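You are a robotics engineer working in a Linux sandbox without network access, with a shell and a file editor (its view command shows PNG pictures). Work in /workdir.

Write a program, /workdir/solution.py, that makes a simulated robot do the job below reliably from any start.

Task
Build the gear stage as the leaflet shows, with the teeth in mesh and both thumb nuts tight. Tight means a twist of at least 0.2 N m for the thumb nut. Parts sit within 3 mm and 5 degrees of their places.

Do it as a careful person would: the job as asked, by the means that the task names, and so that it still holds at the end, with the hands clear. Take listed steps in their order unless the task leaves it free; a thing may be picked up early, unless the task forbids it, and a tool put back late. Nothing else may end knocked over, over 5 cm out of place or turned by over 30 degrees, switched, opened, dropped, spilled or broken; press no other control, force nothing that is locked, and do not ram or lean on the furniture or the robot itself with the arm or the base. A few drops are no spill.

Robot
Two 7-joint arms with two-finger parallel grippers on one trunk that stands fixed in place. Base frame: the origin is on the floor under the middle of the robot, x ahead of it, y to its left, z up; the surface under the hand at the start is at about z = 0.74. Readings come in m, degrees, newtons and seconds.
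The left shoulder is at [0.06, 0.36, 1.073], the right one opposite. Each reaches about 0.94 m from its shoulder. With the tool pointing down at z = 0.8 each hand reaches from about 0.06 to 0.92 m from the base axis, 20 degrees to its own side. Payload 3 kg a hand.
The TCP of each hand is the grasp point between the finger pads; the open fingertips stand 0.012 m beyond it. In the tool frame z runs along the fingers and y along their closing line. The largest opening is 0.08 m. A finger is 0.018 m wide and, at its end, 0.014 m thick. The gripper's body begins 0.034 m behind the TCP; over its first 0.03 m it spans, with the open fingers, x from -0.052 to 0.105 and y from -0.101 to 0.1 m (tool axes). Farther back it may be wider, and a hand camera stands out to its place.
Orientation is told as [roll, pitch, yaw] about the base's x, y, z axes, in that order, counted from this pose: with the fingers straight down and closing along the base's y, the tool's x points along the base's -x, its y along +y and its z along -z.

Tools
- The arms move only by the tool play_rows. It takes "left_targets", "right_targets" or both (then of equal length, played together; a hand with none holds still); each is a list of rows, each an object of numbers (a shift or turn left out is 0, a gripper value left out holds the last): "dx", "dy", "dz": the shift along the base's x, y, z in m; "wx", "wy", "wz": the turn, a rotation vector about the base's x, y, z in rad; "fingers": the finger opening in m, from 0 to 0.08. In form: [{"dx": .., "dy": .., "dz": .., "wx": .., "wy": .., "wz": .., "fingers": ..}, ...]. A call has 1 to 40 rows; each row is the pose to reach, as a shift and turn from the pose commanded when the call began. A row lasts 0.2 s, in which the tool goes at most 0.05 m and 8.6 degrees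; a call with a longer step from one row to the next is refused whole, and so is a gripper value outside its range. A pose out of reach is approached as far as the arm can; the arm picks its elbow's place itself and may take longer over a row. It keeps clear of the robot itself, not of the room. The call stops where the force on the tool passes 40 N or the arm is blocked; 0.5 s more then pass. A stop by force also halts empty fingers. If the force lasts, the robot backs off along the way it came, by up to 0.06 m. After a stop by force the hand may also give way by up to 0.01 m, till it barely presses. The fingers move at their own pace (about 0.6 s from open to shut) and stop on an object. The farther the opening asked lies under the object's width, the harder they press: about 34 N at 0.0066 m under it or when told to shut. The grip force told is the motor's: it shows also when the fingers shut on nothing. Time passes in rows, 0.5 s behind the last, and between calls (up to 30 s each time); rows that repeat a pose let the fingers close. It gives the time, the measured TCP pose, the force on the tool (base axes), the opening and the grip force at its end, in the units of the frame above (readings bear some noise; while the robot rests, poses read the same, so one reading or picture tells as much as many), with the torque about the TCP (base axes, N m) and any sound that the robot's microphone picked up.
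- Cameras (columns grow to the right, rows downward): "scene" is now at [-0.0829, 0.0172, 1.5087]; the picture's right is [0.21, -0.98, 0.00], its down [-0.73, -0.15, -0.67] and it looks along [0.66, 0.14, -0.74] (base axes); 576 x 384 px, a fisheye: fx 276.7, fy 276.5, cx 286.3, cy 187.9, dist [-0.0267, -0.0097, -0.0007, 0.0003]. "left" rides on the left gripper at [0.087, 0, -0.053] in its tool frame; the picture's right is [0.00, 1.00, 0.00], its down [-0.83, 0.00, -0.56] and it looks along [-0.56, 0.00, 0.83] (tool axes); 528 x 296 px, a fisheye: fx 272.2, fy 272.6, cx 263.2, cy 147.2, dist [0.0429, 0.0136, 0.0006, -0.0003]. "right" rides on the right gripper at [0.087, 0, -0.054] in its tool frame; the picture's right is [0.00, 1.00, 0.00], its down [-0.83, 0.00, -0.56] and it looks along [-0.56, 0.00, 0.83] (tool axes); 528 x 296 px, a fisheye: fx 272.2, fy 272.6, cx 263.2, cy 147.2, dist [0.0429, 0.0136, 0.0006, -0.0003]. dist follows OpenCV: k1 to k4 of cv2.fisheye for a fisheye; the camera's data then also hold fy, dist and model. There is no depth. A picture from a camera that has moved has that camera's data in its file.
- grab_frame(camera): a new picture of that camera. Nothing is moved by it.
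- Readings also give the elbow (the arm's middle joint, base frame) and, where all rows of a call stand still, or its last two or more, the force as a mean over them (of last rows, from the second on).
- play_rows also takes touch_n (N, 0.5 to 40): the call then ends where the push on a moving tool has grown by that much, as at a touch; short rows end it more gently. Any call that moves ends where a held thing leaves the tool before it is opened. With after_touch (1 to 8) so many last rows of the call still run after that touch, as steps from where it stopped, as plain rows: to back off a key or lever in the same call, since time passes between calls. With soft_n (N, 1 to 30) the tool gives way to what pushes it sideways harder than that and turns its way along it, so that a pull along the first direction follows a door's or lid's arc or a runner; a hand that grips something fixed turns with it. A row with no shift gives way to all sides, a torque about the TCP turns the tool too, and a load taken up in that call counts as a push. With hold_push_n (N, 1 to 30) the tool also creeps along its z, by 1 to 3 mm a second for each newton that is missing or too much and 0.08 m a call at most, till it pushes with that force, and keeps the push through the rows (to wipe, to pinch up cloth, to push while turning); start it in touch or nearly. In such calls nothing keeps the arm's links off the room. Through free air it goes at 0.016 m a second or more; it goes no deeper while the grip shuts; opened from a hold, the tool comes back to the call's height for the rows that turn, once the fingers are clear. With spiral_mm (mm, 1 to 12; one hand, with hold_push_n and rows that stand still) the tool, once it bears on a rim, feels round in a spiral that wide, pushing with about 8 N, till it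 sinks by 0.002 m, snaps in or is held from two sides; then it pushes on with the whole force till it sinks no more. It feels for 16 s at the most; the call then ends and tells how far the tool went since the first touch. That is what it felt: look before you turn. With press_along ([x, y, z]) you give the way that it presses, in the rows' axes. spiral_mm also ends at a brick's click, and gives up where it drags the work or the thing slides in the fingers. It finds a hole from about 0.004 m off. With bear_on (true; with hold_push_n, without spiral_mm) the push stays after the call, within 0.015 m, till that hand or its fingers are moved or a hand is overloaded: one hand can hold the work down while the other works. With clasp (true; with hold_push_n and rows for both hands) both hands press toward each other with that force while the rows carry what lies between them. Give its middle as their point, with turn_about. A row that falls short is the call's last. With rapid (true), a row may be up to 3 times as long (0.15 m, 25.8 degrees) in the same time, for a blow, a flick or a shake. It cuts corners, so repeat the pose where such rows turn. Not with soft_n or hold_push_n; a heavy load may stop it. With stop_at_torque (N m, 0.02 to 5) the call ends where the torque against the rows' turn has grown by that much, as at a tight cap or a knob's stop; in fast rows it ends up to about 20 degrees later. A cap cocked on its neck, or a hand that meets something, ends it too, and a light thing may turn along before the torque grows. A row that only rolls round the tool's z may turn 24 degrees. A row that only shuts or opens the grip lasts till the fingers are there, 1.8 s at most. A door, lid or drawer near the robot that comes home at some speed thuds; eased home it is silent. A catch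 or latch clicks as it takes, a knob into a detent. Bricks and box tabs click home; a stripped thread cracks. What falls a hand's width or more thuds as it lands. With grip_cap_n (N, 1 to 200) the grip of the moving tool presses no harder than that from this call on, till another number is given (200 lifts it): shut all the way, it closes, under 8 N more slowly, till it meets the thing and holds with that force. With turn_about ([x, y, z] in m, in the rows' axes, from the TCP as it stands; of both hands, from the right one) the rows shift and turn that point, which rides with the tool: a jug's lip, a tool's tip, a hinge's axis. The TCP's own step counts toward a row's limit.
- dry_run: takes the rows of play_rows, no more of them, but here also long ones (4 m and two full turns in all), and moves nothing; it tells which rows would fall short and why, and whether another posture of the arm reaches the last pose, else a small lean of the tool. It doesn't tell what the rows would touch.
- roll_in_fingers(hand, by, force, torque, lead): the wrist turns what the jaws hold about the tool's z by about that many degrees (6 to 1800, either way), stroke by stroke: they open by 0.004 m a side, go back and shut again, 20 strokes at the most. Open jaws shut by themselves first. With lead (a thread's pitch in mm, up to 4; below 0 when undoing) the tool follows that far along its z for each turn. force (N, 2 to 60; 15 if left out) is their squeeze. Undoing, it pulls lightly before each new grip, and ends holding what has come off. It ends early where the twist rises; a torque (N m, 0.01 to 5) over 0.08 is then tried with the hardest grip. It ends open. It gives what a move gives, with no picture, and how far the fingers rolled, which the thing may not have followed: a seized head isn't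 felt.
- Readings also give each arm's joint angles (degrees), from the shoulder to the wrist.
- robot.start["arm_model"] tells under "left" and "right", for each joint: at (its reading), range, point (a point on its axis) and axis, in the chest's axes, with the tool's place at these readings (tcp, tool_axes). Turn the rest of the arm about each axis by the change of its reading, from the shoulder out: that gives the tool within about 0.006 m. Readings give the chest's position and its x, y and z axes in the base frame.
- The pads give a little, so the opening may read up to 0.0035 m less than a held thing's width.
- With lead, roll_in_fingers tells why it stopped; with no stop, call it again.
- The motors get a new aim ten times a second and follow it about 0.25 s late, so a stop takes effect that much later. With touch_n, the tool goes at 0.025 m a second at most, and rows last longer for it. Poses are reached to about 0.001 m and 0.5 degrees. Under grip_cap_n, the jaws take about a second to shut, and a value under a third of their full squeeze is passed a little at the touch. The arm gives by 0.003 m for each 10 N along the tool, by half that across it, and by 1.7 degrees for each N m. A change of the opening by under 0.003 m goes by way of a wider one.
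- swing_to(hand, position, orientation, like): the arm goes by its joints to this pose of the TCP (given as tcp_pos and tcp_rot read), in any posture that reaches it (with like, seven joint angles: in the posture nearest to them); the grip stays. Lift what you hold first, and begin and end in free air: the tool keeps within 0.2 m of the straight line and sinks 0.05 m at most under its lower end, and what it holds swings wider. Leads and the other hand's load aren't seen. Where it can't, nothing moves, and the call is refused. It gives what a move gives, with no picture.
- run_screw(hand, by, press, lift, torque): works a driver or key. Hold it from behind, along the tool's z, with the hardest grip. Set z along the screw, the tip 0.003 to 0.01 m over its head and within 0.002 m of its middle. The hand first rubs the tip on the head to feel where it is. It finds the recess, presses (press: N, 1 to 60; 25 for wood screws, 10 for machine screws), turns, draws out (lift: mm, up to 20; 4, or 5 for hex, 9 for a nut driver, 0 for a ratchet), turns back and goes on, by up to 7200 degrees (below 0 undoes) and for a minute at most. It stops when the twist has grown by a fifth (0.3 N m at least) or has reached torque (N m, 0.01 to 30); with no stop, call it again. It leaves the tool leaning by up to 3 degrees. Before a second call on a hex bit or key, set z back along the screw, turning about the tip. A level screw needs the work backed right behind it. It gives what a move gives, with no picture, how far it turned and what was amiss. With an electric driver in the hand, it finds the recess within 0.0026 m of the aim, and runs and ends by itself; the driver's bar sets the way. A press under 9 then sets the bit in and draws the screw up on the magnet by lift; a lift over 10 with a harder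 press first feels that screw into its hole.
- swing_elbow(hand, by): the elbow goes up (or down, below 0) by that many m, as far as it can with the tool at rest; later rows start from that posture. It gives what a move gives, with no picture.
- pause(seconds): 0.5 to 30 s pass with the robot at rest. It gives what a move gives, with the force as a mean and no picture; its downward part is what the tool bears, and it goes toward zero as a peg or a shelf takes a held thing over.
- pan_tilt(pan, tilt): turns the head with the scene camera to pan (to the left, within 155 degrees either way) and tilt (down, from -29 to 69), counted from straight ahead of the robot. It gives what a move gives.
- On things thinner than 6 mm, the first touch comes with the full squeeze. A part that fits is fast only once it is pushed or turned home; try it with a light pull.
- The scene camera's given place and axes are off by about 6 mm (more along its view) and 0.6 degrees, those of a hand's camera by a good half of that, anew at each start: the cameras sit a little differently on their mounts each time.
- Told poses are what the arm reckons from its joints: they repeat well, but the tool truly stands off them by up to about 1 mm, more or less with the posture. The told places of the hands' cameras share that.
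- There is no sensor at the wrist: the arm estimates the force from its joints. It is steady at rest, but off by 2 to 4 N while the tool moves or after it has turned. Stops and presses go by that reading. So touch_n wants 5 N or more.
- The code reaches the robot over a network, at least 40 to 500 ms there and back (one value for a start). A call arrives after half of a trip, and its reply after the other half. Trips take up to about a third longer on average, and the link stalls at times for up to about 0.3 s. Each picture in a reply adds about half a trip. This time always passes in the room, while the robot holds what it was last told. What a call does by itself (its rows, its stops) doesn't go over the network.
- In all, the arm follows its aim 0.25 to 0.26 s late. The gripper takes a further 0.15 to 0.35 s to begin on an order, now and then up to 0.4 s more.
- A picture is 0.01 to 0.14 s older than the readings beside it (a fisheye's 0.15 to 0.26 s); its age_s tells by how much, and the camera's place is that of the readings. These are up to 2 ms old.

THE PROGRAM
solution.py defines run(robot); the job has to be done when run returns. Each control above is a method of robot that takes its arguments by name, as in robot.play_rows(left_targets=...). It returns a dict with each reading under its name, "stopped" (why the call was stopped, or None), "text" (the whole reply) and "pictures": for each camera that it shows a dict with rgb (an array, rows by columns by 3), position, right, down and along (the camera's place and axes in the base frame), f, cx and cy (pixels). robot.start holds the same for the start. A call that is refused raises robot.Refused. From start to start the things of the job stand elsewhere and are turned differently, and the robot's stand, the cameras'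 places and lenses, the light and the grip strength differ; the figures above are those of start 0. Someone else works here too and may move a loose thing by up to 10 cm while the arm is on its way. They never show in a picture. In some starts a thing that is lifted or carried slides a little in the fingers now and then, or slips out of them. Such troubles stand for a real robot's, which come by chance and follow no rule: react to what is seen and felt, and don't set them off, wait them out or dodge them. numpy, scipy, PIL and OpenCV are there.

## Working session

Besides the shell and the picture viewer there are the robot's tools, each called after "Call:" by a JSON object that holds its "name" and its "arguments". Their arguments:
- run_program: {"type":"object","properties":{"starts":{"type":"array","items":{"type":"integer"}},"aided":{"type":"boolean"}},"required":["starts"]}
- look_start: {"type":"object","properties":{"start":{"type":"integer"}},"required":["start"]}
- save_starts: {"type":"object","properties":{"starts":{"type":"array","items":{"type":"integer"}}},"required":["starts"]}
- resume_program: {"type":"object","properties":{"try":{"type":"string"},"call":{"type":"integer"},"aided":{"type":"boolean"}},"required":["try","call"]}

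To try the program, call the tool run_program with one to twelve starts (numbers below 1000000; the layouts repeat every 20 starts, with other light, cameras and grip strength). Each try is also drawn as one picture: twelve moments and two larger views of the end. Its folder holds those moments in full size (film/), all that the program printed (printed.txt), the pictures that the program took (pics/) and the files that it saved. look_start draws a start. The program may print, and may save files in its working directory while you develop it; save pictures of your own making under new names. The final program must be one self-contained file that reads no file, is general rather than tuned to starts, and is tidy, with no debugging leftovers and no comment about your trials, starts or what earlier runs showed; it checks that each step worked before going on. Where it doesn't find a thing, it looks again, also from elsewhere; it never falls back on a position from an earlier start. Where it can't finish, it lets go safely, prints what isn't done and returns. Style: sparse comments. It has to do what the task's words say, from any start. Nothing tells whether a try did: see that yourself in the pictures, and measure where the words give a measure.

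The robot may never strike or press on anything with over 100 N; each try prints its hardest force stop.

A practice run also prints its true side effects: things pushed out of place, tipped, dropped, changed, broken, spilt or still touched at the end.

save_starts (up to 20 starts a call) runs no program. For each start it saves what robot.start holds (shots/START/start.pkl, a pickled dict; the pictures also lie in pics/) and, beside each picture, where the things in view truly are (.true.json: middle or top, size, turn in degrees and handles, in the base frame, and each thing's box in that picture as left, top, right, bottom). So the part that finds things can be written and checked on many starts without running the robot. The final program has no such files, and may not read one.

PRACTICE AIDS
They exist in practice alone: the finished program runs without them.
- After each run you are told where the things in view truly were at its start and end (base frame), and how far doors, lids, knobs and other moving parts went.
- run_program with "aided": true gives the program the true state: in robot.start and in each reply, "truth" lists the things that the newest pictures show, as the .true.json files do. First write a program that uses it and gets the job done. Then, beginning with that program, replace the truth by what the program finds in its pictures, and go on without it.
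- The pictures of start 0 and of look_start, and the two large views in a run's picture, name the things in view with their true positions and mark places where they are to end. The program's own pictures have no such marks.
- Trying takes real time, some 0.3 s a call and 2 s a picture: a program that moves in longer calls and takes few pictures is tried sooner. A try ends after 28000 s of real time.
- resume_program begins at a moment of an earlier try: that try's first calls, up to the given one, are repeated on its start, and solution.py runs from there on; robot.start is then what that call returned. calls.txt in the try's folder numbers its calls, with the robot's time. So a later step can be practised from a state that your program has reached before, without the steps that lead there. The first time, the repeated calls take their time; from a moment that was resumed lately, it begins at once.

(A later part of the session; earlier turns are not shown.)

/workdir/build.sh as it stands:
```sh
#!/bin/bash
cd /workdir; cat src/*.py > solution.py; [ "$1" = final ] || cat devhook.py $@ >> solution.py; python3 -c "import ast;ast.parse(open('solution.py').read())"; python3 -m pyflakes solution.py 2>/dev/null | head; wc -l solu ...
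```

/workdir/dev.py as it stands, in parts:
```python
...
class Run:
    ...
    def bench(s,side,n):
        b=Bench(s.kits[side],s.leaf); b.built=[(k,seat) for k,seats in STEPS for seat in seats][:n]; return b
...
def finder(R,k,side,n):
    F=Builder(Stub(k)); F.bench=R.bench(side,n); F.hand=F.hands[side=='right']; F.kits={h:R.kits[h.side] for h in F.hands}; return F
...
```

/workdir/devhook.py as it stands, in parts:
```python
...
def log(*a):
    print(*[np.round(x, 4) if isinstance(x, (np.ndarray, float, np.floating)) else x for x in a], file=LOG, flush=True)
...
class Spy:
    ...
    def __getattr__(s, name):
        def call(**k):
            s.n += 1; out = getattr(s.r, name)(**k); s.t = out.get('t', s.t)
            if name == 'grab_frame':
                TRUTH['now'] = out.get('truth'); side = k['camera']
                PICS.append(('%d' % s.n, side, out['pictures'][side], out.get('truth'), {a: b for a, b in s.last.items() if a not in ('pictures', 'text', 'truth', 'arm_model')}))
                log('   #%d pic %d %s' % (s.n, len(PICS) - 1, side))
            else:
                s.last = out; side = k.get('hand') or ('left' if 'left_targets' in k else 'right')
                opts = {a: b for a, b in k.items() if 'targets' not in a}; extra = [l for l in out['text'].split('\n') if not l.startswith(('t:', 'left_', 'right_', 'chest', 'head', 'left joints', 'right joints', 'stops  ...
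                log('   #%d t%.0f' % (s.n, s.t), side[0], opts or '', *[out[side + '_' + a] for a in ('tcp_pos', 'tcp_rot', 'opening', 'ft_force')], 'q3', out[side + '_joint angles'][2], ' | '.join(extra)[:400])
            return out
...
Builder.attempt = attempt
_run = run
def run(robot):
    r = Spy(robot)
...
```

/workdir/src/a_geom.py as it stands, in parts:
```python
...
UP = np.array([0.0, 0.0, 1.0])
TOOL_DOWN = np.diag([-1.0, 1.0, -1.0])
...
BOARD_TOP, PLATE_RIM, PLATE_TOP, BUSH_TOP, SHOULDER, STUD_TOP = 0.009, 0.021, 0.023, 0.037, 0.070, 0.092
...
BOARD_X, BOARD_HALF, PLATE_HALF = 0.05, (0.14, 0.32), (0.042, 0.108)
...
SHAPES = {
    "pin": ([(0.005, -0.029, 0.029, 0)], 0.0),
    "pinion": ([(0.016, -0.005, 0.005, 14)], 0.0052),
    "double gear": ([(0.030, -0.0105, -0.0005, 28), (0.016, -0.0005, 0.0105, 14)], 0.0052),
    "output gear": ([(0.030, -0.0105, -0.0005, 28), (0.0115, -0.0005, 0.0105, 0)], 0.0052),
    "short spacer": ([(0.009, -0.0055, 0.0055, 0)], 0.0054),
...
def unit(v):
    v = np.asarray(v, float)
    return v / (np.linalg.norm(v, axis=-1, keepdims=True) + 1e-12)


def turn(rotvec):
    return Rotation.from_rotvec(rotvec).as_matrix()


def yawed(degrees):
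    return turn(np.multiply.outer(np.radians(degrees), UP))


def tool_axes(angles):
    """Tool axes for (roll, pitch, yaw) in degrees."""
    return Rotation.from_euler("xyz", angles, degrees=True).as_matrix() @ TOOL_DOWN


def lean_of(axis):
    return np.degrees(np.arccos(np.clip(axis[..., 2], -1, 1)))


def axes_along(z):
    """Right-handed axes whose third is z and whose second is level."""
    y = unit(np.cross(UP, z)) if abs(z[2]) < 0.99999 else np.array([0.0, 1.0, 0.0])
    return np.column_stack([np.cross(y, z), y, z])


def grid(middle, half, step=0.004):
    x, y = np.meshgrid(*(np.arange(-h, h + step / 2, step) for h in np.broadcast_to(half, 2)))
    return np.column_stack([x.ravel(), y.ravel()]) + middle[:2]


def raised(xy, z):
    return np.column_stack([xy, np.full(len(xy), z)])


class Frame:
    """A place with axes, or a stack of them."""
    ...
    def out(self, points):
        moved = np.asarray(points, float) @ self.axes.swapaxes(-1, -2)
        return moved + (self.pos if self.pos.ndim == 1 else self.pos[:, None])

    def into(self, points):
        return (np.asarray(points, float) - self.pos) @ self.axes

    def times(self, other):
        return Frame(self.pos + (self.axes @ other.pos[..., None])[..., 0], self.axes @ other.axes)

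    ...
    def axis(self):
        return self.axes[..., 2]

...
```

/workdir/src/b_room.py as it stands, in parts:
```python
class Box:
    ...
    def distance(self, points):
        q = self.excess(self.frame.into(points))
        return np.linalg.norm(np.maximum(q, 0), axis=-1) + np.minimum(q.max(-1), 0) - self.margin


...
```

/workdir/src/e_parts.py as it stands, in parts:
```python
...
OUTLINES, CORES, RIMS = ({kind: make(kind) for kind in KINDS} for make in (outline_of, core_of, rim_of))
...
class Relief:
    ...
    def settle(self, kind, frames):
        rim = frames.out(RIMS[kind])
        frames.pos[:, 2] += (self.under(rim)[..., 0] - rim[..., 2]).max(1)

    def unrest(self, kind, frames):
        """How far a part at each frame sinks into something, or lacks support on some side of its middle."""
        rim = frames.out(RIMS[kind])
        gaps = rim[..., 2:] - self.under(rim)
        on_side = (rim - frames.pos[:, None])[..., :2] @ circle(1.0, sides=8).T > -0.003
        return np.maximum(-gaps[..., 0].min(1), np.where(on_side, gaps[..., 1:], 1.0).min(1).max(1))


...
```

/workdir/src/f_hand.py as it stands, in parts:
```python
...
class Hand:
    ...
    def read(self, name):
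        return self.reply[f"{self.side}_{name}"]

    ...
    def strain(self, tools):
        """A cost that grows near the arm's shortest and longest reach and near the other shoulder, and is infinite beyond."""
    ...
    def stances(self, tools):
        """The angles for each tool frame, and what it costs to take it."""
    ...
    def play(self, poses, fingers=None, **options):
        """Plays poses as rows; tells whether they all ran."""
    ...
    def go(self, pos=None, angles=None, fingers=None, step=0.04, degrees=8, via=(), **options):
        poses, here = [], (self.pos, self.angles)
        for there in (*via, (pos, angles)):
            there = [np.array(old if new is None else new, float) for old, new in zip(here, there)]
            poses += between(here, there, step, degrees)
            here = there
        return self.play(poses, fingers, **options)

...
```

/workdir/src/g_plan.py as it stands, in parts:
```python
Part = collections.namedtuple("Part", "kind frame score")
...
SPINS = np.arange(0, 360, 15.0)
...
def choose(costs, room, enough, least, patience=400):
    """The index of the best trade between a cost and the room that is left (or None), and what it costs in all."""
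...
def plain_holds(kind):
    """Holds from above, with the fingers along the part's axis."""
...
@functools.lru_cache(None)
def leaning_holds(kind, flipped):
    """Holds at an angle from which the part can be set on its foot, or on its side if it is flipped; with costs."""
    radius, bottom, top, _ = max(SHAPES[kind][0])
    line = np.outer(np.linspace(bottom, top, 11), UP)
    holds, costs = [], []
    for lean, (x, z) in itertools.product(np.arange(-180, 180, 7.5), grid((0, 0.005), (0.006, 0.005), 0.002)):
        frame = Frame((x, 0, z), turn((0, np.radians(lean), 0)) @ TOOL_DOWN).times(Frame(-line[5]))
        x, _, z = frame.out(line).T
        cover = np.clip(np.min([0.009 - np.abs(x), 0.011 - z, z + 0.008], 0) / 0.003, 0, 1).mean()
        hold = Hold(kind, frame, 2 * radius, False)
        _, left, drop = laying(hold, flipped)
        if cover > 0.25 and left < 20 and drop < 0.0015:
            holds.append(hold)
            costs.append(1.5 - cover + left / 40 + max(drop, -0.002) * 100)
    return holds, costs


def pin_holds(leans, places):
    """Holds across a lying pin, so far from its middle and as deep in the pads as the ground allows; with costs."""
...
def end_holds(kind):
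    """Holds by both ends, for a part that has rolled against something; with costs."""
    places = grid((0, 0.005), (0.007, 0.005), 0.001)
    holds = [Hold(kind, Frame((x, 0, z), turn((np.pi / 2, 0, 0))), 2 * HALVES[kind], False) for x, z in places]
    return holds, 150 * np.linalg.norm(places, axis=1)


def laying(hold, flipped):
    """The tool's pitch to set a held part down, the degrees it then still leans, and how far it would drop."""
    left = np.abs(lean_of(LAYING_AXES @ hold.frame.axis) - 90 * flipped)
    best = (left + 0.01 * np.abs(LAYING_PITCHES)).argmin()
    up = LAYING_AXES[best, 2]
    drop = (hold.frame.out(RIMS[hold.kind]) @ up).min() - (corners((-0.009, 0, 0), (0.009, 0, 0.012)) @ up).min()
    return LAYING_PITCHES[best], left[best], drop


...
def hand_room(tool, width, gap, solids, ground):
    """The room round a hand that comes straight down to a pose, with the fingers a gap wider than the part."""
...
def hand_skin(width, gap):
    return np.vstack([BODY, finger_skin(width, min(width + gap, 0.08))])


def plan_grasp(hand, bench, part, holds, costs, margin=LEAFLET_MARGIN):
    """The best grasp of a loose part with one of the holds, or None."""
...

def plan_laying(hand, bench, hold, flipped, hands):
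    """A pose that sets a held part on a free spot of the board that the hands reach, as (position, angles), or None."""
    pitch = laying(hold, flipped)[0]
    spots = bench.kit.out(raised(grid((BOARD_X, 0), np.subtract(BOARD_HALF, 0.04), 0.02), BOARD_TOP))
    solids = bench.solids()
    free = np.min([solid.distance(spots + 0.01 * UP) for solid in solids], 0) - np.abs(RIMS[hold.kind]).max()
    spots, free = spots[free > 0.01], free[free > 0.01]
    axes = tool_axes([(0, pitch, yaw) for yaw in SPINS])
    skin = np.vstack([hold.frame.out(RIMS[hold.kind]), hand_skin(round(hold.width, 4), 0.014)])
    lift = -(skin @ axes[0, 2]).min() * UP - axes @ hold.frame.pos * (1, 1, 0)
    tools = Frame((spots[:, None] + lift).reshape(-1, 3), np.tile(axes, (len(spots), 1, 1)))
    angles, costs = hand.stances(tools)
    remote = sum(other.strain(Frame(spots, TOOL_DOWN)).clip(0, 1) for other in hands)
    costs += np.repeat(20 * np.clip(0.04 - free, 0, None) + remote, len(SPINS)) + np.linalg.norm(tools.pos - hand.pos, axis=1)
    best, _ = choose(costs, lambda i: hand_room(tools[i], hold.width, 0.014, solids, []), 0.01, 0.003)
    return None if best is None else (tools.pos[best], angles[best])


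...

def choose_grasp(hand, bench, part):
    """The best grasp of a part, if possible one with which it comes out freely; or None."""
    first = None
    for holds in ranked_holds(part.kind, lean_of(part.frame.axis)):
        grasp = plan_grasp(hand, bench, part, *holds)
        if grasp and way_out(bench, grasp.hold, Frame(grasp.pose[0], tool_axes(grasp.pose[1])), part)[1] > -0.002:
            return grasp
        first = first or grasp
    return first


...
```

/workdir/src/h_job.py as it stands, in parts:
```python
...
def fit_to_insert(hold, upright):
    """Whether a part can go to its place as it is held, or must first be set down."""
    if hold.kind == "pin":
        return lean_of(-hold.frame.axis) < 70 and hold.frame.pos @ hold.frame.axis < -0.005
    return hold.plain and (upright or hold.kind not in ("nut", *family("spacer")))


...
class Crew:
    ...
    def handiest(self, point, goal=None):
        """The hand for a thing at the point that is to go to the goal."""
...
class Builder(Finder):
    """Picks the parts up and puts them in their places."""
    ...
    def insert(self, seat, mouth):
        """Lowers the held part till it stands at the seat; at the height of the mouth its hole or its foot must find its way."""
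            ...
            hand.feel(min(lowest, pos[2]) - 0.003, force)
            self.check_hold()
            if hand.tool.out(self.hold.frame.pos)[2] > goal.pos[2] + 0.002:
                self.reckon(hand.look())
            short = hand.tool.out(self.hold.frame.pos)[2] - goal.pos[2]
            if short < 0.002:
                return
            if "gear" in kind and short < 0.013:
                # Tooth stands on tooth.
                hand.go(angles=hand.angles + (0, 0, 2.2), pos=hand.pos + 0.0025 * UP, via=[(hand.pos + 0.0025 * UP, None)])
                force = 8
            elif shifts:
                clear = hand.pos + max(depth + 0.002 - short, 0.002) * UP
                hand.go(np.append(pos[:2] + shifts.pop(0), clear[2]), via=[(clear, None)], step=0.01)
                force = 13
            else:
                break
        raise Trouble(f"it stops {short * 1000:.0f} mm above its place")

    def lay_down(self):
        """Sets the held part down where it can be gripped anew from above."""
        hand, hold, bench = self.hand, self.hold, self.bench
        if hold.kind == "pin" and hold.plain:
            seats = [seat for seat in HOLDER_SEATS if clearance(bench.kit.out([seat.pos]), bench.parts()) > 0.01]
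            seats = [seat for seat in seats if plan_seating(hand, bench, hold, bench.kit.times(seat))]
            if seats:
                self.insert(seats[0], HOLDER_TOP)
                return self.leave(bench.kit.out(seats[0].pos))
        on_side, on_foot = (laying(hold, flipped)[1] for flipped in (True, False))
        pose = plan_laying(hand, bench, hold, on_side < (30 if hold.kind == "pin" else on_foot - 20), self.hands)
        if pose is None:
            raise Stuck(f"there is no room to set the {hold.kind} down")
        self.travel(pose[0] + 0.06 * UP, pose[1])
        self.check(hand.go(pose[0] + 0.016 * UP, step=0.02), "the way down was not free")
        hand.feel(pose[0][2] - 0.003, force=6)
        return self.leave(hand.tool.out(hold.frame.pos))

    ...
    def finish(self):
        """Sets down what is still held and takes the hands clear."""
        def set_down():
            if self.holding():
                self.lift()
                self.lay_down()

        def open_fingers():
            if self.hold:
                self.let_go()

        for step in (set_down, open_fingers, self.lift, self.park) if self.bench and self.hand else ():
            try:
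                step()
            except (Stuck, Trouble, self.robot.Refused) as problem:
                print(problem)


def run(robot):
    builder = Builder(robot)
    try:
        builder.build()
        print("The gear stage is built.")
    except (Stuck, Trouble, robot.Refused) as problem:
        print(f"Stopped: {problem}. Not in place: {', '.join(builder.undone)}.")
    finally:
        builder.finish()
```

```bash
cd /workdir && cp -r src tmp/src_ctx7 && python3 - <<'E'
import re
p='src/g_plan.py'; s=open(p).read()
old=s[s.index('def plan_laying'):s.index('def choose_grasp')]
new='''def plan_laying(hand, bench, hold, on_side, hands):
    """A pose that sets a held part on a free spot of the board where it can be gripped anew, as (position, angles), or None."""
    pitch = laying(hold, on_side)[0]
    spots = bench.kit.out(raised(grid((BOARD_X, 0), np.subtract(BOARD_HALF, 0.04), 0.02), BOARD_TOP))
    solids = bench.solids()
    low, high = (np.min([solid.distance(spots + z * UP) for solid in solids], 0) for z in (0.01, 0.07))
    low -= np.abs(RIMS[hold.kind]).max()
    remote = sum(other.strain(Frame(spots, TOOL_DOWN)).clip(0, 1) for other in hands)
    cramped = 20 * np.clip(0.04 - low, 0, None) + (12 if on_side else 4) * np.clip(0.14 - high, 0, None)
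    axes = tool_axes([(0, pitch, yaw) for yaw in SPINS])
    skin = np.vstack([hold.frame.out(RIMS[hold.kind]), hand_skin(round(hold.width, 4), 0.014)])
    lift = -(skin @ axes[0, 2]).min() * UP - axes @ hold.frame.pos * (1, 1, 0)
    tools = Frame((spots[:, None] + lift).reshape(-1, 3), np.tile(axes, (len(spots), 1, 1)))
    angles, costs = hand.stances(tools)
    costs += np.repeat(np.where(low > 0.01, cramped + remote, np.inf), len(SPINS)) + np.linalg.norm(tools.pos - hand.pos, axis=1)

    def room(index):
        have = hand_room(tools[index], hold.width, 0.014, solids, [])
        if on_side and have > 0.003:
            left = tools[index].times(hold.frame)
            lying = Frame([left.pos], [axes_along(unit(left.axis * (1, 1, 0)))])
            relief.settle(hold.kind, lying)
            if not plan_grasp(hand, bench, Part(hold.kind, lying[0], 1.0), *next(ranked_holds(hold.kind, 90))):
                return 0.003
        return have

    relief = bench.relief(hold.kind)
    best, _ = choose(costs, room, 0.01, 0.003, 100)
    return None if best is None else (tools.pos[best], angles[best])


def ranked_holds(kind, lean):
    """Sets of holds, the best first: plain ones, those that let the part be righted, those that at least get it out."""
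    if lean < 45:
        yield plain_holds(kind), 0.3 * np.arange(6)
    if kind == "pin":
        yield pin_holds((45, 52.5, -67.5), (0.015, 0.012, 0.018, 0.021))
        yield pin_holds((90, -90, 75, -75), np.arange(0, 0.025, 0.001))
    elif kind != "bar":
        yield leaning_holds(kind, lean > 115)
        yield leaning_holds(kind, True, 60, 0.005)
    if 45 < lean < 135:
        yield *end_holds(kind), -0.003


'''
s=s.replace(old,new)
s=s.replace('''def leaning_holds(kind, flipped):
    """Holds at an angle from which the part can be set on its foot, or on its side if it is flipped; with costs."""''','''def leaning_holds(kind, on_side, most_lean=20, most_drop=0.0015):
    """Holds at an angle from which the part can be set on its foot or on its side; with costs."""''')
s=s.replace('''        _, left, drop = laying(hold, flipped)
        if cover > 0.25 and left < 20 and drop < 0.0015:''','''        _, left, drop = laying(hold, on_side)
        if cover > 0.25 and left < most_lean and drop < most_drop:''')
s=s.replace('''def laying(hold, flipped):''','def laying(hold, on_side):').replace('90 * flipped','90 * on_side')
open(p,'w').write(s)
p='src/h_job.py'; s=open(p).read()
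s=s.replace('''                # Tooth stands on tooth.
                hand.go(angles=hand.angles + (0, 0, 2.2), pos=hand.pos + 0.0025 * UP, via=[(hand.pos + 0.0025 * UP, None)])
''','''                # Tooth stands on tooth: turn a little, and ease away from the other gear, since the pins have play.
                clear, apart = hand.pos + 0.0025 * UP, pos - 0.0015 * goal.axes[:, 1]
                hand.go(clear + (apart - clear) * (0.3, 0.3, 0), hand.angles + (0, 0, 2.2), via=[(clear, None)])
''')
s=s.replace("(laying(hold, flipped)[1] for flipped in (True, False))","(laying(hold, side)[1] for side in (True, False))")
open(p,'w').write(s)
E
cat > tmp/t.py <<'E'
import sys; sys.path.insert(0,'/workdir')
from dev import *
R=Run('024_start61'); F=finder(R,1,'left',11); b=F.bench
for kind in ('nut','pinion','double gear','output gear','short spacer','long spacer'):
    t=time.time(); h,c=leaning_holds(kind,True,60,0.005); print(kind,len(h),sorted({round(float(np.degrees(np.arctan2(x.frame.axis[0],-x.frame.axis[2])))) for x in h}),'%.1f'%(time.time()-t))
rng=np.random.default_rng(0)
def chain(kind,f,F):
    b=F.bench; out=[]
    for step in range(5):
        part=Part(kind,f,1); F.hand=F.handiest(f.pos,b.kit.pos+(0,0,.08)); t=time.time()
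        g=choose_grasp(F.hand,b,part)
        if g is None:
            F.hand=[h for h in F.hands if h is not F.hand][0]; g=choose_grasp(F.hand,b,part)
            if g is None: return out+['NONE']
        if fit_to_insert(g.hold,lean_of(f.axis)<1): return out+['ok']
        F.hand.pos,F.hand.angles=g.pose
        a,c=(laying(g.hold,s)[1] for s in (True,False)); side=a<(30 if kind=='pin' else c-20)
        pose=plan_laying(F.hand,b,g.hold,side,F.hands)
        if pose is None: return out+['NOROOM']
        n=Frame(pose[0],tool_axes(pose[1])).times(g.hold.frame); l=float(lean_of(n.axis))
        ax=unit(n.axis*(1,1,0)) if 45<l<135 else UP*np.sign(n.axis[2])
        f=Frame([n.pos],[axes_along(ax)]); b.relief(kind).settle(kind,f); f=f[0]
        out.append('%s p%d c%.1f -> %d@%s %.1fs'%(F.hand.side[0],g.pose[1][1],g.cost,l,np.round(b.kit.into(f.pos)[:2],2),time.time()-t))
    return out
for kind,n in (('nut',10),('double gear',5),('output gear',6),('pinion',3),('short spacer',8)):
  F=finder(R,1,'left',n); b=F.bench
  for i in range(10):
    lean=rng.choice([90,180]) if len(SHAPES[kind][0])>1 else 90
    while True:
        f=Frame([b.kit.out((rng.uniform(-.12,.16),rng.uniform(-.2,.2),0.05))],[yawed(rng.uniform(0,360))@turn((0,np.radians(lean),0))]); rel=b.relief(kind); rel.settle(kind,f)
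        if rel.unrest(kind,f)[0]<0.001 and f.pos[0,2]<0.80: break
    print(kind,lean,np.round(b.kit.into(f.pos[0]),2),*chain(kind,f[0],F),sep=' | ')
E
time python3 tmp/t.py
```

```text
nut 1948 [-172, -165, -158, -150, -142, -135, -128, -120, -112, -105, -98, -90, -82, -75, -68, -60, -53, -45, -38, -30, -22, -15, -7, 0, 7, 15, 22, 30, 38, 45, 53, 60, 68, 75, 82, 90, 98, 105, 112, 120, 128, 135, 142, 150, 158, 165, 172, 180] 0.1
pinion 1978 [-172, -165, -158, -150, -142, -135, -128, -120, -112, -105, -98, -90, -82, -75, -68, -60, -53, -45, -38, -30, -22, -15, -7, 0, 7, 15, 22, 30, 38, 45, 53, 60, 68, 75, 82, 90, 98, 105, 112, 120, 128, 135, 142, 150, 158, 165, 172, 180] 0.1
double gear 1980 [-172, -165, -158, -150, -142, -135, -128, -120, -112, -105, -98, -90, -82, -75, -68, -60, -53, -45, -38, -30, -22, -15, -7, 0, 7, 15, 22, 30, 38, 45, 53, 60, 68, 75, 82, 90, 98, 105, 112, 120, 128, 135, 142, 150, 158, 165, 172, 180] 0.1
output gear 1980 [-172, -165, -158, -150, -142, -135, -128, -120, -112, -105, -98, -90, -82, -75, -68, -60, -53, -45, -38, -30, -22, -15, -7, 0, 7, 15, 22, 30, 38, 45, 53, 60, 68, 75, 82, 90, 98, 105, 112, 120, 128, 135, 142, 150, 158, 165, 172, 180] 0.1
short spacer 1736 [-172, -165, -158, -150, -142, -135, -128, -120, -112, -105, -98, -90, -82, -75, -68, -60, -53, -45, -38, -30, -22, -15, -7, 0, 7, 15, 22, 30, 38, 45, 53, 60, 68, 75, 82, 90, 98, 105, 112, 120, 128, 135, 142, 150, 158, 165, 172, 180] 0.1
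long spacer 1752 [-172, -165, -158, -150, -142, -135, -128, -120, -112, -105, -98, -90, -82, -75, -68, -60, -53, -45, -38, -30, -22, -15, -7, 0, 7, 15, 22, 30, 38, 45, 53, 60, 68, 75, 82, 90, 98, 105, 112, 120, 128, 135, 142, 150, 158, 165, 172, 180] 0.1
nut | 180 | [-0.04 -0.18  0.02] | l p-37 c1.2 -> 98@[-0.05  0.24] 0.5s | l p-28 c2.5 -> 15@[-0.05  0.24] 0.1s | ok
nut | 180 | [0.11 0.17 0.02] | l p-29 c1.4 -> 105@[-0.01  0.26] 0.5s | l p-29 c1.5 -> 15@[-0.01  0.26] 0.1s | ok
nut | 180 | [0.03 0.17 0.02] | l p-30 c1.4 -> 106@[-0.01  0.26] 0.5s | l p-28 c2.8 -> 15@[-0.03  0.26] 0.1s | ok
nut | 180 | [-0.12  0.14  0.01] | l p52 c1.3 -> 101@[-0.05  0.24] 0.2s | l p52 c0.7 -> 11@[-0.05  0.24] 0.1s | ok
nut | 180 | [-0.07  0.15  0.02] | l p52 c1.0 -> 101@[-0.05  0.24] 0.2s | l p52 c1.2 -> 11@[-0.05  0.24] 0.1s | ok
nut | 180 | [-0.09  0.07  0.02] | l p52 c0.9 -> 101@[-0.05  0.24] 0.1s | l p52 c1.2 -> 11@[-0.05  0.24] 0.1s | ok
nut | 90 | [-0.01  0.2   0.02] | l p-28 c2.4 -> 15@[-0.05  0.24] 1.4s | ok
nut | 180 | [0.07 0.06 0.02] | l p-30 c1.3 -> 106@[-0.05  0.24] 0.2s | l p-29 c0.8 -> 15@[-0.05  0.24] 0.1s | ok
nut | 180 | [-0.08  0.09  0.02] | l p52 c1.0 -> 101@[-0.05  0.24] 0.2s | l p52 c1.2 -> 11@[-0.05  0.24] 0.1s | ok
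nut | 90 | [ 0.14 -0.06  0.03] | r p50 c1.7 -> 11@[0.11 0.  ] 6.1s | ok
double gear | 90 | [ 0.13 -0.11  0.04] | r p-30 c0.8 -> 15@[ 0.11 -0.14] 0.2s | ok
double gear | 90 | [-0.05  0.15  0.04] | r p-25 c2.1 -> 15@[-0.05  0.24] 2.6s | ok
double gear | 180 | [-0.08 -0.02  0.02] | r p52 c0.9 -> 101@[-0.05  0.24] 1.5s | r p52 c0.9 -> 11@[-0.05  0.24] 0.1s | ok
double gear | 90 | [-0.06 -0.18  0.04] | l p-44 c0.9 -> 1@[-0.05  0.24] 0.2s | ok
double gear | 180 | [-0.09  0.03  0.02] | l p-37 c0.6 -> 98@[-0.05  0.24] 0.3s | l p-25 c2.8 -> 15@[-0.05  0.24] 0.1s | ok
double gear | 90 | [ 0.07 -0.12  0.04] | l p-28 c1.6 -> 15@[-0.03  0.24] 0.3s | ok
double gear | 90 | [-0.09  0.05  0.04] | l p43 c2.3 -> 18@[-0.01  0.24] 3.1s | ok
double gear | 90 | [0.   0.18 0.04] | l p-44 c1.3 -> 1@[-0.03  0.24] 0.6s | ok
double gear | 90 | [0.05 0.2  0.04] | l p44 c0.9 -> 18@[-0.01  0.24] 0.1s | ok
double gear | 90 | [0.09 0.08 0.04] | l p45 c0.9 -> 18@[-0.01  0.24] 0.1s | ok
output gear | 90 | [0.08 0.17 0.04] | l p44 c0.9 -> 18@[-0.01  0.24] 0.3s | ok
output gear | 90 | [-0.12  0.15  0.03] | l p44 c0.8 -> 18@[-0.01  0.24] 0.2s | ok
output gear | 180 | [-0.08  0.19  0.02] | l p-37 c0.6 -> 98@[-0.05  0.24] 0.6s | l p-36 c0.9 -> 8@[-0.05  0.24] 0.1s | ok
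output gear | 180 | [ 0.11 -0.01  0.02] | l p-37 c0.7 -> 98@[-0.01  0.24] 0.2s | l p-29 c0.8 -> 16@[-0.01  0.24] 0.1s | ok
output gear | 180 | [ 0.14 -0.09  0.02] | r p-37 c0.7 -> 98@[-0.01  0.24] 0.7s | r p-29 c1.0 -> 15@[-0.01  0.24] 0.1s | ok
output gear | 180 | [0.   0.17 0.02] | r p52 c0.6 -> 101@[-0.05  0.24] 0.3s | r p52 c0.9 -> 11@[-0.05  0.24] 0.1s | ok
output gear | 180 | [ 0.05 -0.19  0.02] | r p-37 c0.6 -> 98@[-0.05  0.24] 0.2s | r p-37 c0.8 -> 8@[-0.05  0.24] 0.1s | ok
output gear | 180 | [-0.12  0.1   0.01] | r p52 c0.6 -> 101@[-0.05  0.24] 0.2s | r p52 c0.9 -> 11@[-0.05  0.24] 0.1s | ok
output gear | 180 | [-0.1   0.14  0.01] | r p-37 c0.7 -> 98@[-0.05  0.24] 0.1s | r p-37 c0.7 -> 8@[-0.05  0.24] 0.1s | ok
output gear | 180 | [-0.02 -0.03  0.06] | r p-37 c1.3 -> 98@[-0.05  0.24] 51.1s | r p-37 c0.9 -> 8@[-0.05  0.24] 0.1s | ok
pinion | 90 | [ 0.04 -0.1   0.04] | l p0 c0.3 -> 90@[-0.01  0.24] 16.0s | l p44 c1.0 -> 19@[-0.01  0.24] 0.1s | ok
pinion | 90 | [ 0.13 -0.11  0.03] | r p45 c1.2 -> 19@[ 0.11 -0.14] 0.3s | ok
pinion | 90 | [-0.04  0.03  0.04] | r p-36 c1.1 -> 8@[-0.05  0.24] 0.2s | ok
pinion | 90 | [0.11 0.02 0.03] | r p-30 c1.0 -> 15@[-0.01  0.24] 0.2s | ok
pinion | 90 | [-0.    0.13  0.03] | r p43 c1.9 -> 18@[-0.03  0.24] 1.0s | ok
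pinion | 90 | [ 0.15 -0.05  0.03] | r p-30 c1.0 -> 15@[ 0.11 -0.14] 0.6s | ok
pinion | 90 | [0.05 0.14 0.03] | r p44 c1.0 -> 18@[-0.01  0.24] 0.1s | ok
pinion | 90 | [-0.01  0.16  0.03] | r p45 c1.0 -> 19@[-0.03  0.24] 0.1s | ok
pinion | 90 | [ 0.11 -0.03  0.03] | r p-30 c1.1 -> 15@[-0.01  0.24] 0.3s | ok
pinion | 90 | [-0.12 -0.05  0.02] | l p-30 c1.2 -> 15@[-0.05  0.24] 0.1s | ok
short spacer | 90 | [ 0.06 -0.09  0.02] | l p0 c0.8 -> 90@[-0.01  0.24] 1.1s | l p-37 c1.4 -> 8@[-0.01  0.24] 0.1s | ok
short spacer | 90 | [ 0.14 -0.15  0.02] | r p-30 c1.4 -> 15@[ 0.11 -0.14] 0.9s | ok
short spacer | 90 | [-0.1  -0.05  0.01] | l p52 c1.7 -> 11@[-0.05  0.24] 0.1s | ok
short spacer | 90 | [0.02 0.19 0.02] | l p-30 c1.5 -> 15@[-0.01  0.24] 0.1s | ok
short spacer | 90 | [-0.03 -0.09  0.03] | l p-7 c2.1 -> 89@[-0.01  0.24] 23.0s | l p44 c1.7 -> 19@[-0.01  0.24] 0.3s | ok
short spacer | 90 | [0.13 0.   0.02] | l p7 c0.5 -> 90@[-0.01  0.24] 0.7s | l p52 c1.2 -> 11@[-0.01  0.24] 0.1s | ok
short spacer | 90 | [ 0.16 -0.07  0.02] | r p0 c1.4 -> 90@[-0.03  0.24] 9.7s | r p-29 c1.4 -> 15@[-0.03  0.24] 0.1s | ok
short spacer | 90 | [0.13 0.12 0.02] | r p-30 c1.4 -> 15@[-0.01  0.24] 0.1s | ok
short spacer | 90 | [0.15 0.17 0.04] | r p-30 c2.3 -> 15@[-0.01  0.24] 1.6s | ok
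short spacer | 90 | [ 0.12 -0.1   0.02] | r p45 c1.5 -> 18@[ 0.11 -0.14] 0.2s | ok
real	2m14.305s
user	2m13.573s
sys	0m0.783s
```

```bash
cd /workdir && python3 - <<'E'
p='src/g_plan.py'; s=open(p).read()
old=s[s.index('    def room(index):\n        have = hand_room(tools[index], hold.width, 0.014'):s.index('    return None if best is None else (tools.pos[best], angles[best])\n\n\ndef ranked_holds')]
new='''    def room(index):
        have = hand_room(tools[index], hold.width, 0.014, solids, [])
        if not on_side or have < 0.003:
            return have
        left = tools[index].times(hold.frame)
        lying = Frame([left.pos], [axes_along(unit(left.axis * (1, 1, 0)))])
        relief.settle(hold.kind, lying)
        grasp = plan_grasp(hand, bench, Part(hold.kind, lying[0], 1.0), *next(ranked_holds(hold.kind, 90)))
        return min(have, np.interp(grasp.cost if grasp else np.inf, (1.3, 2.3), (0.01, 0.003)))

    best, _ = choose(costs, room, 0.01, 0.003, 100)
'''
s=s.replace(old,new).replace('''    solids = bench.solids()
    low, high =''','''    solids, relief = bench.solids(), bench.relief(hold.kind)
    low, high =''')
open(p,'w').write(s)
p='src/h_job.py'; s=open(p).read()
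s=s.replace('''            except (Stuck, Trouble, self.robot.Refused) as problem:
                print(problem)
''','''            except Exception as problem:
                print(problem)
''').replace('''    except (Stuck, Trouble, robot.Refused) as problem:
        print(f"Stopped: {problem}. Not in place: {', '.join(builder.undone)}.")
    finally:
        builder.finish()''','''    except Exception as problem:
        print(f"Stopped: {problem}. Not in place: {', '.join(builder.undone)}.")
    builder.finish()''')
open(p,'w').write(s)
p='devhook.py'; s=open(p).read()
s=s.replace("'q3', out[side + '_joint angles'][2],","'q3', out[side + '_joint angles'][2], 'ez', out[side + '_elbow'][2],")
s=s.replace("_run = run\n","""_build = Builder.build
def build(s):
    try: _build(s)
    except Exception as e:
        log('FAILED', traceback.format_exc() if not isinstance(e, (Stuck, Trouble)) else e); raise
Builder.build = build
_run = run
""")
open(p,'w').write(s)
E
./build.sh; cat src/d_kit.py | sed -n 40,89p
```

```text
1814 solution.py


def sharpen(score, spread, blurs=(4, 1.5, 0), rounds=14, crowd=48):
    """Climbs on ever sharper edges; score takes the parameters and the blur."""
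    best, value, spread = None, 0.0, np.array(spread, float)
    for blur in blurs:
        best, value = climb(lambda p: score(p, blur), spread, rounds * (1 if blur else 2), crowd, best)
        spread *= 0.35
    return best, value


def borne_out(outline, views, frames, blur, mounts=None):
    found, due = np.sum([outline.agreement(v, frames, blur, mounts and v.tool.times(mounts)) for v in views], 0)
    return found / (due + 200)


def fit_level(outline, views, frame, spread):
    """Shifts and turns a frame on the table till the edges fit; returns the score and the frame."""
    best, value = sharpen(lambda p, blur: borne_out(outline, views, frame.nudged(p), blur), spread * LEVEL)
    return value, frame.nudged(best)


def locate(outline, probes, views, middle, half):
    """Finds a large thing on the table by its colours and then by its edges; returns a score and its frame."""
    def tinted(frames):
        total = 0.0
        for colour, points, weights in probes:
            tint, seen, _ = sum(v.at(v.colour(colour), frames.out(points)) for v in views).T
            total += weights @ (tint / (seen + 0.1)) / weights[weights > 0].sum() / len(probes)
        return total

    xy = raised(grid(middle, half, 0.012), TABLE_Z)
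    batches = [Frame(xy, np.tile(yawed(yaw), (len(xy), 1, 1))) for yaw in range(-44, 45, 4)]
    starts = sorted((frames[tinted(frames).argmax()] for frames in batches), key=lambda f: -tinted(f[None])[0])
    fits = [fit_level(outline, views, start.nudged(climb(lambda p: tinted(start.nudged(p)), 0.006 * LEVEL, 10)[0]), 0.004)
            for start in starts[:4]]
    return max(((value + tinted(frame[None])[0], frame) for value, frame in fits), key=lambda fit: fit[0])


def calibrate(views, kit):
    """Sets the mount of the camera that took the views; returns the score and the kit as its arm sees it."""
    eye, spread = views[0].eye, np.array([0.004] * 3 + [0.007] * 3 + [0.003, 0.003, 0, 0, 0, 0.01])

    def score(p, blur):
        doubt = 1e-4 * ((p[:, :6] / spread[:6]) ** 2).sum(1)
        return borne_out(KIT_OUTLINE, views, kit.nudged(p[:, 6:]), blur, eye.told.nudged(p[:, :6])) - doubt

    best, value = sharpen(score, spread, rounds=20, crowd=64)
    eye.mount = eye.told.nudged(best[:6])
    return value, kit.nudged(best[6:])
```

Call:
{"name": "run_program", "arguments": {"starts": [93,77,78,79,81,82]}}

```text
start 93: the program ran to its end; ended at 767 s after 451 calls; force stops 1, the hardest at 40 N; side effects: none; picture: runs/025_start93/film.png
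truly, at the start (base frame, m): axle pin middle [0.64, 0.09, 0.778], turned -90.0 degrees; axle pin middle [0.64, 0.14, 0.778], turned -90.0 degrees; axle pin middle [0.64, 0.19, 0.778], turned -90.0 degrees; brass pinion middle [0.649, 0.247, 0.751], turned -179.0 degrees; double gear middle [0.484, 0.25, 0.757], turned -62.0 degrees; output gear middle [0.549, -0.474, 0.75], turned -113.0 degrees; short spacer middle [0.594, -0.202, 0.754], turned 166.0 degrees; short spacer middle [0.434, -0.082, 0.754], turned 179.0 degrees; long spacer middle [0.388, -0.095, 0.751], turned -14.0 degrees; bridge bar middle [0.635, -0.08, 0.765], turned -90.0 degrees; thumb nut middle [0.688, -0.375, 0.757], turned 170.0 degrees; thumb nut middle [0.524, -0.265, 0.757], turned -123.0 degrees; gear plate middle [0.505, -0.08, 0.79], turned -90.0 degrees; gear kit board middle [0.555, -0.08, 0.754], turned -90.0 degrees; gear stage leaflet middle [0.852, -0.177, 0.873], turned -91.0 degrees
truly, at the end (base frame, m): axle pin middle [0.505, -0.037, 0.792], turned -91.0 degrees; axle pin middle [0.504, -0.08, 0.792], turned -95.0 degrees; axle pin middle [0.504, -0.122, 0.792], turned -146.0 degrees; brass pinion middle [0.504, -0.037, 0.782], turned -177.0 degrees; double gear middle [0.504, -0.08, 0.787], turned -60.0 degrees; output gear middle [0.504, -0.122, 0.798], turned -106.0 degrees; short spacer middle [0.504, -0.08, 0.803], turned -177.0 degrees; short spacer middle [0.504, -0.122, 0.782], turned 152.0 degrees; long spacer middle [0.505, -0.037, 0.798], turned -44.0 degrees; bridge bar middle [0.505, -0.079, 0.814], turned -91.0 degrees; thumb nut middle [0.505, 0.008, 0.826], turned 147.0 degrees; thumb nut middle [0.503, -0.168, 0.826], turned -150.0 degrees
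pin: the pin is not in the fingers
pin: the pin is not in the fingers
pin: the pin is not in the fingers
double gear: the double gear is not in the fingers
The gear stage is built.
t 767 calls 451 pics 86 cpu 58 mem 604

start 77: the program ran to its end; ended at 749 s after 396 calls; force stops 0; side effects: none; picture: runs/025_start77/film.png
truly, at the start (base frame, m): axle pin middle [0.59, 0.19, 0.778], turned -90.0 degrees; axle pin middle [0.59, 0.24, 0.778], turned -90.0 degrees; axle pin middle [0.59, 0.29, 0.778], turned -90.0 degrees; brass pinion middle [0.573, 0.387, 0.745], turned 37.0 degrees; double gear middle [0.506, 0.276, 0.759], turned 60.0 degrees; output gear middle [0.615, -0.288, 0.759], turned 85.0 degrees; short spacer middle [0.326, -0.125, 0.745], turned -105.0 degrees; short spacer middle [0.631, 0.148, 0.754], turned -85.0 degrees; long spacer middle [0.659, 0.312, 0.751], turned -147.0 degrees; bridge bar middle [0.585, 0.02, 0.765], turned -90.0 degrees; thumb nut middle [0.466, -0.191, 0.757], turned -36.0 degrees; thumb nut middle [0.539, -0.06, 0.757], turned -65.0 degrees; gear stage leaflet middle [0.819, -0.068, 0.873], turned -103.0 degrees; gear kit board middle [0.505, 0.02, 0.754], turned -90.0 degrees; gear plate middle [0.455, 0.02, 0.79], turned -90.0 degrees
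truly, at the end (base frame, m): axle pin middle [0.454, 0.063, 0.792], turned -90.0 degrees; axle pin middle [0.454, 0.021, 0.792], turned -136.0 degrees; axle pin middle [0.453, -0.021, 0.792], turned -91.0 degrees; brass pinion middle [0.454, 0.063, 0.782], turned 23.0 degrees; double gear middle [0.453, 0.021, 0.787], turned 47.0 degrees; output gear middle [0.453, -0.021, 0.798], turned 86.0 degrees; short spacer middle [0.453, 0.021, 0.803], turned -98.0 degrees; long spacer middle [0.454, 0.063, 0.798], turned 167.0 degrees; bridge bar middle [0.453, 0.021, 0.814], turned -91.0 degrees; thumb nut middle [0.455, 0.109, 0.826], turned -57.0 degrees; thumb nut middle [0.453, -0.067, 0.826], turned -87.0 degrees
The gear stage is built.
t 749 calls 396 pics 75 cpu 51 mem 596

start 78: the program ran to its end; ended at 655 s after 402 calls; force stops 0; side effects: none; picture: runs/025_start78/film.png
truly, at the start (base frame, m): axle pin middle [0.64, 0.19, 0.778], turned -90.0 degrees; axle pin middle [0.64, 0.24, 0.778], turned -90.0 degrees; axle pin middle [0.64, 0.29, 0.778], turned -90.0 degrees; brass pinion middle [0.671, 0.095, 0.754], turned 127.0 degrees; double gear middle [0.411, 0.298, 0.759], turned 47.0 degrees; output gear middle [0.477, -0.267, 0.759], turned -117.0 degrees; short spacer middle [0.387, -0.15, 0.745], turned 59.0 degrees; short spacer middle [0.404, 0.021, 0.745], turned 70.0 degrees; long spacer middle [0.437, 0.13, 0.76], turned 146.0 degrees; bridge bar middle [0.635, 0.02, 0.765], turned -90.0 degrees; thumb nut middle [0.582, 0.122, 0.757], turned 8.0 degrees; thumb nut middle [0.64, -0.245, 0.757], turned -158.0 degrees; gear plate middle [0.505, 0.02, 0.79], turned -90.0 degrees; gear kit board middle [0.555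, 0.02, 0.754], turned -90.0 degrees; gear stage leaflet middle [0.85, -0.089, 0.873], turned -91.0 degrees
truly, at the end (base frame, m): axle pin middle [0.505, 0.062, 0.792], turned -90.0 degrees; axle pin middle [0.505, 0.02, 0.792], turned -135.0 degrees; axle pin middle [0.505, -0.022, 0.792], turned -91.0 degrees; brass pinion middle [0.506, 0.062, 0.782], turned 45.0 degrees; double gear middle [0.505, 0.02, 0.787], turned -16.0 degrees; output gear middle [0.504, -0.022, 0.798], turned -117.0 degrees; short spacer middle [0.505, 0.02, 0.803], turned 68.0 degrees; long spacer middle [0.506, 0.063, 0.798], turned 173.0 degrees; bridge bar middle [0.504, 0.02, 0.814], turned -91.0 degrees; thumb nut middle [0.506, 0.108, 0.826], turned -22.0 degrees; thumb nut middle [0.504, -0.068, 0.826], turned -178.0 degrees
The gear stage is built.
t 655 calls 402 pics 67 cpu 48 mem 593

start 79: the program ran to its end; ended at 979 s after 577 calls; force stops 3, the hardest at 40 N; side effects: none; picture: runs/025_start79/film.png
truly, at the start (base frame, m): axle pin middle [0.69, 0.04, 0.778], turned -90.0 degrees; axle pin middle [0.69, 0.09, 0.778], turned -90.0 degrees; axle pin middle [0.69, 0.14, 0.778], turned -90.0 degrees; brass pinion middle [0.476, -0.039, 0.754], turned -89.0 degrees; double gear middle [0.539, 0.197, 0.758], turned 37.0 degrees; output gear middle [0.652, -0.443, 0.759], turned 3.0 degrees; short spacer middle [0.765, -0.346, 0.745], turned -104.0 degrees; short spacer middle [0.657, -0.367, 0.754], turned -86.0 degrees; long spacer middle [0.468, 0.106, 0.76], turned -141.0 degrees; bridge bar middle [0.685, -0.13, 0.765], turned -90.0 degrees; thumb nut middle [0.633, -0.262, 0.757], turned 132.0 degrees; thumb nut middle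 [0.432, -0.252, 0.748], turned 178.0 degrees; gear plate middle [0.555, -0.13, 0.79], turned -90.0 degrees; gear kit board middle [0.605, -0.13, 0.754], turned -90.0 degrees
truly, at the end (base frame, m): axle pin middle [0.552, -0.147, 0.792], turned -88.0 degrees; axle pin middle [0.556, -0.19, 0.792], turned -114.0 degrees; axle pin middle [0.561, -0.232, 0.792], turned -83.0 degrees; brass pinion middle [0.552, -0.147, 0.782], turned -66.0 degrees; double gear middle [0.557, -0.189, 0.787], turned 49.0 degrees; output gear middle [0.561, -0.232, 0.798], turned 70.0 degrees; long spacer middle [0.552, -0.147, 0.798], turned -146.0 degrees; bridge bar middle [0.557, -0.189, 0.814], turned -84.0 degrees; thumb nut middle [0.634, -0.261, 0.757], turned 132.0 degrees; thumb nut middle [0.566, -0.277, 0.826], turned 156.0 degrees
nut: it is not seen in its place
nut: it is not seen in its place
nut: the fingers met something on their way down
nut: the fingers met something on their way down
nut: the fingers met something on their way down
nut: the nut is not in the fingers
nut: it is not between the fingers
nut: the fingers met something on their way down
nut: the way down was not free (stopped in row 2 (right hand): the force on the tool passed its limit at 40 N (the readings are from after the stop); the commanded pose is now the measured one)
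nut: the way down was not free (stopped in row 3 (right hand): the force on the tool passed its limit at 40 N (the readings are from after the stop); the commanded pose is now the measured one)
Stopped: the nut would not go in its place. Not in place: nut, nut.
t 979 calls 577 pics 127 cpu 82 mem 598

start 81: the program ran to its end; ended at 832 s after 444 calls; force stops 0; side effects: none; picture: runs/025_start81/film.png
truly, at the start (base frame, m): axle pin middle [0.54, 0.09, 0.778], turned -90.0 degrees; axle pin middle [0.54, 0.14, 0.778], turned -90.0 degrees; axle pin middle [0.54, 0.19, 0.778], turned -90.0 degrees; brass pinion middle [0.581, -0.124, 0.754], turned 164.0 degrees; double gear middle [0.528, 0.335, 0.75], turned 57.0 degrees; output gear middle [0.311, -0.374, 0.759], turned 25.0 degrees; short spacer middle [0.645, -0.318, 0.745], turned -13.0 degrees; short spacer middle [0.543, 0.055, 0.754], turned 39.0 degrees; long spacer middle [0.446, 0.083, 0.76], turned -54.0 degrees; bridge bar middle [0.535, -0.08, 0.765], turned -90.0 degrees; thumb nut middle [0.54, -0.221, 0.757], turned -172.0 degrees; thumb nut middle [0.281, -0.128, 0.748], turned -47.0 degrees; gear kit board middle [0.455, -0.08, 0.754], turned -90.0 degrees; gear plate middle [0.405, -0.08, 0.79], turned -90.0 degrees; gear stage leaflet middle [0.739, -0.045, 0.873], turned -87.0 degrees
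truly, at the end (base frame, m): axle pin middle [0.405, -0.037, 0.792], turned -91.0 degrees; axle pin middle [0.404, -0.08, 0.792], turned -121.0 degrees; axle pin middle [0.403, -0.122, 0.792], turned -90.0 degrees; brass pinion middle [0.405, -0.038, 0.782], turned 100.0 degrees; double gear middle [0.404, -0.08, 0.787], turned 72.0 degrees; output gear middle [0.403, -0.122, 0.798], turned -7.0 degrees; short spacer middle [0.404, -0.08, 0.803], turned -14.0 degrees; long spacer middle [0.405, -0.038, 0.798], turned -22.0 degrees; bridge bar middle [0.404, -0.079, 0.814], turned -91.0 degrees; thumb nut middle [0.405, 0.008, 0.826], turned 165.0 degrees; thumb nut middle [0.402, -0.168, 0.826], turned -70.0 degrees
output gear: the way was not free (out of reach)
long spacer: the long spacer is not in the fingers
nut: the fingers met something on their way down
The gear stage is built.
t 832 calls 444 pics 83 cpu 57 mem 611

start 82: the program ran to its end; ended at 801 s after 443 calls; force stops 0; side effects: none; picture: runs/025_start82/film.png
truly, at the start (base frame, m): axle pin middle [0.69, 0.19, 0.778], turned -90.0 degrees; axle pin middle [0.69, 0.24, 0.778], turned -90.0 degrees; axle pin middle [0.69, 0.29, 0.778], turned -90.0 degrees; brass pinion middle [0.748, -0.056, 0.753], turned -104.0 degrees; double gear middle [0.612, 0.286, 0.759], turned 33.0 degrees; output gear middle [0.482, -0.211, 0.759], turned -40.0 degrees; short spacer middle [0.62, -0.291, 0.754], turned 81.0 degrees; short spacer middle [0.468, -0.005, 0.754], turned -24.0 degrees; long spacer middle [0.735, 0.336, 0.76], turned -17.0 degrees; bridge bar middle [0.685, 0.02, 0.765], turned -90.0 degrees; thumb nut middle [0.741, -0.179, 0.757], turned 175.0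 degrees; thumb nut middle [0.456, -0.093, 0.752], turned -95.0 degrees; gear plate middle [0.555, 0.02, 0.79], turned -90.0 degrees; gear kit board middle [0.605, 0.02, 0.754], turned -90.0 degrees; gear stage leaflet middle [0.913, 0.087, 0.873], turned -79.0 degrees
truly, at the end (base frame, m): axle pin middle [0.555, 0.062, 0.792], turned -91.0 degrees; axle pin middle [0.554, 0.02, 0.792], turned -135.0 degrees; axle pin middle [0.554, -0.023, 0.792], turned -93.0 degrees; brass pinion middle [0.555, 0.062, 0.782], turned -93.0 degrees; double gear middle [0.554, 0.02, 0.787], turned 53.0 degrees; output gear middle [0.554, -0.023, 0.798], turned -36.0 degrees; short spacer middle [0.554, 0.02, 0.803], turned 76.0 degrees; long spacer middle [0.555, 0.062, 0.798], turned -18.0 degrees; bridge bar middle [0.554, 0.02, 0.814], turned -91.0 degrees; thumb nut middle [0.555, 0.108, 0.826], turned 152.0 degrees; thumb nut middle [0.553, -0.068, 0.826], turned -130.0 degrees
The gear stage is built.
t 801 calls 443 pics 76 cpu 52 mem 595
```

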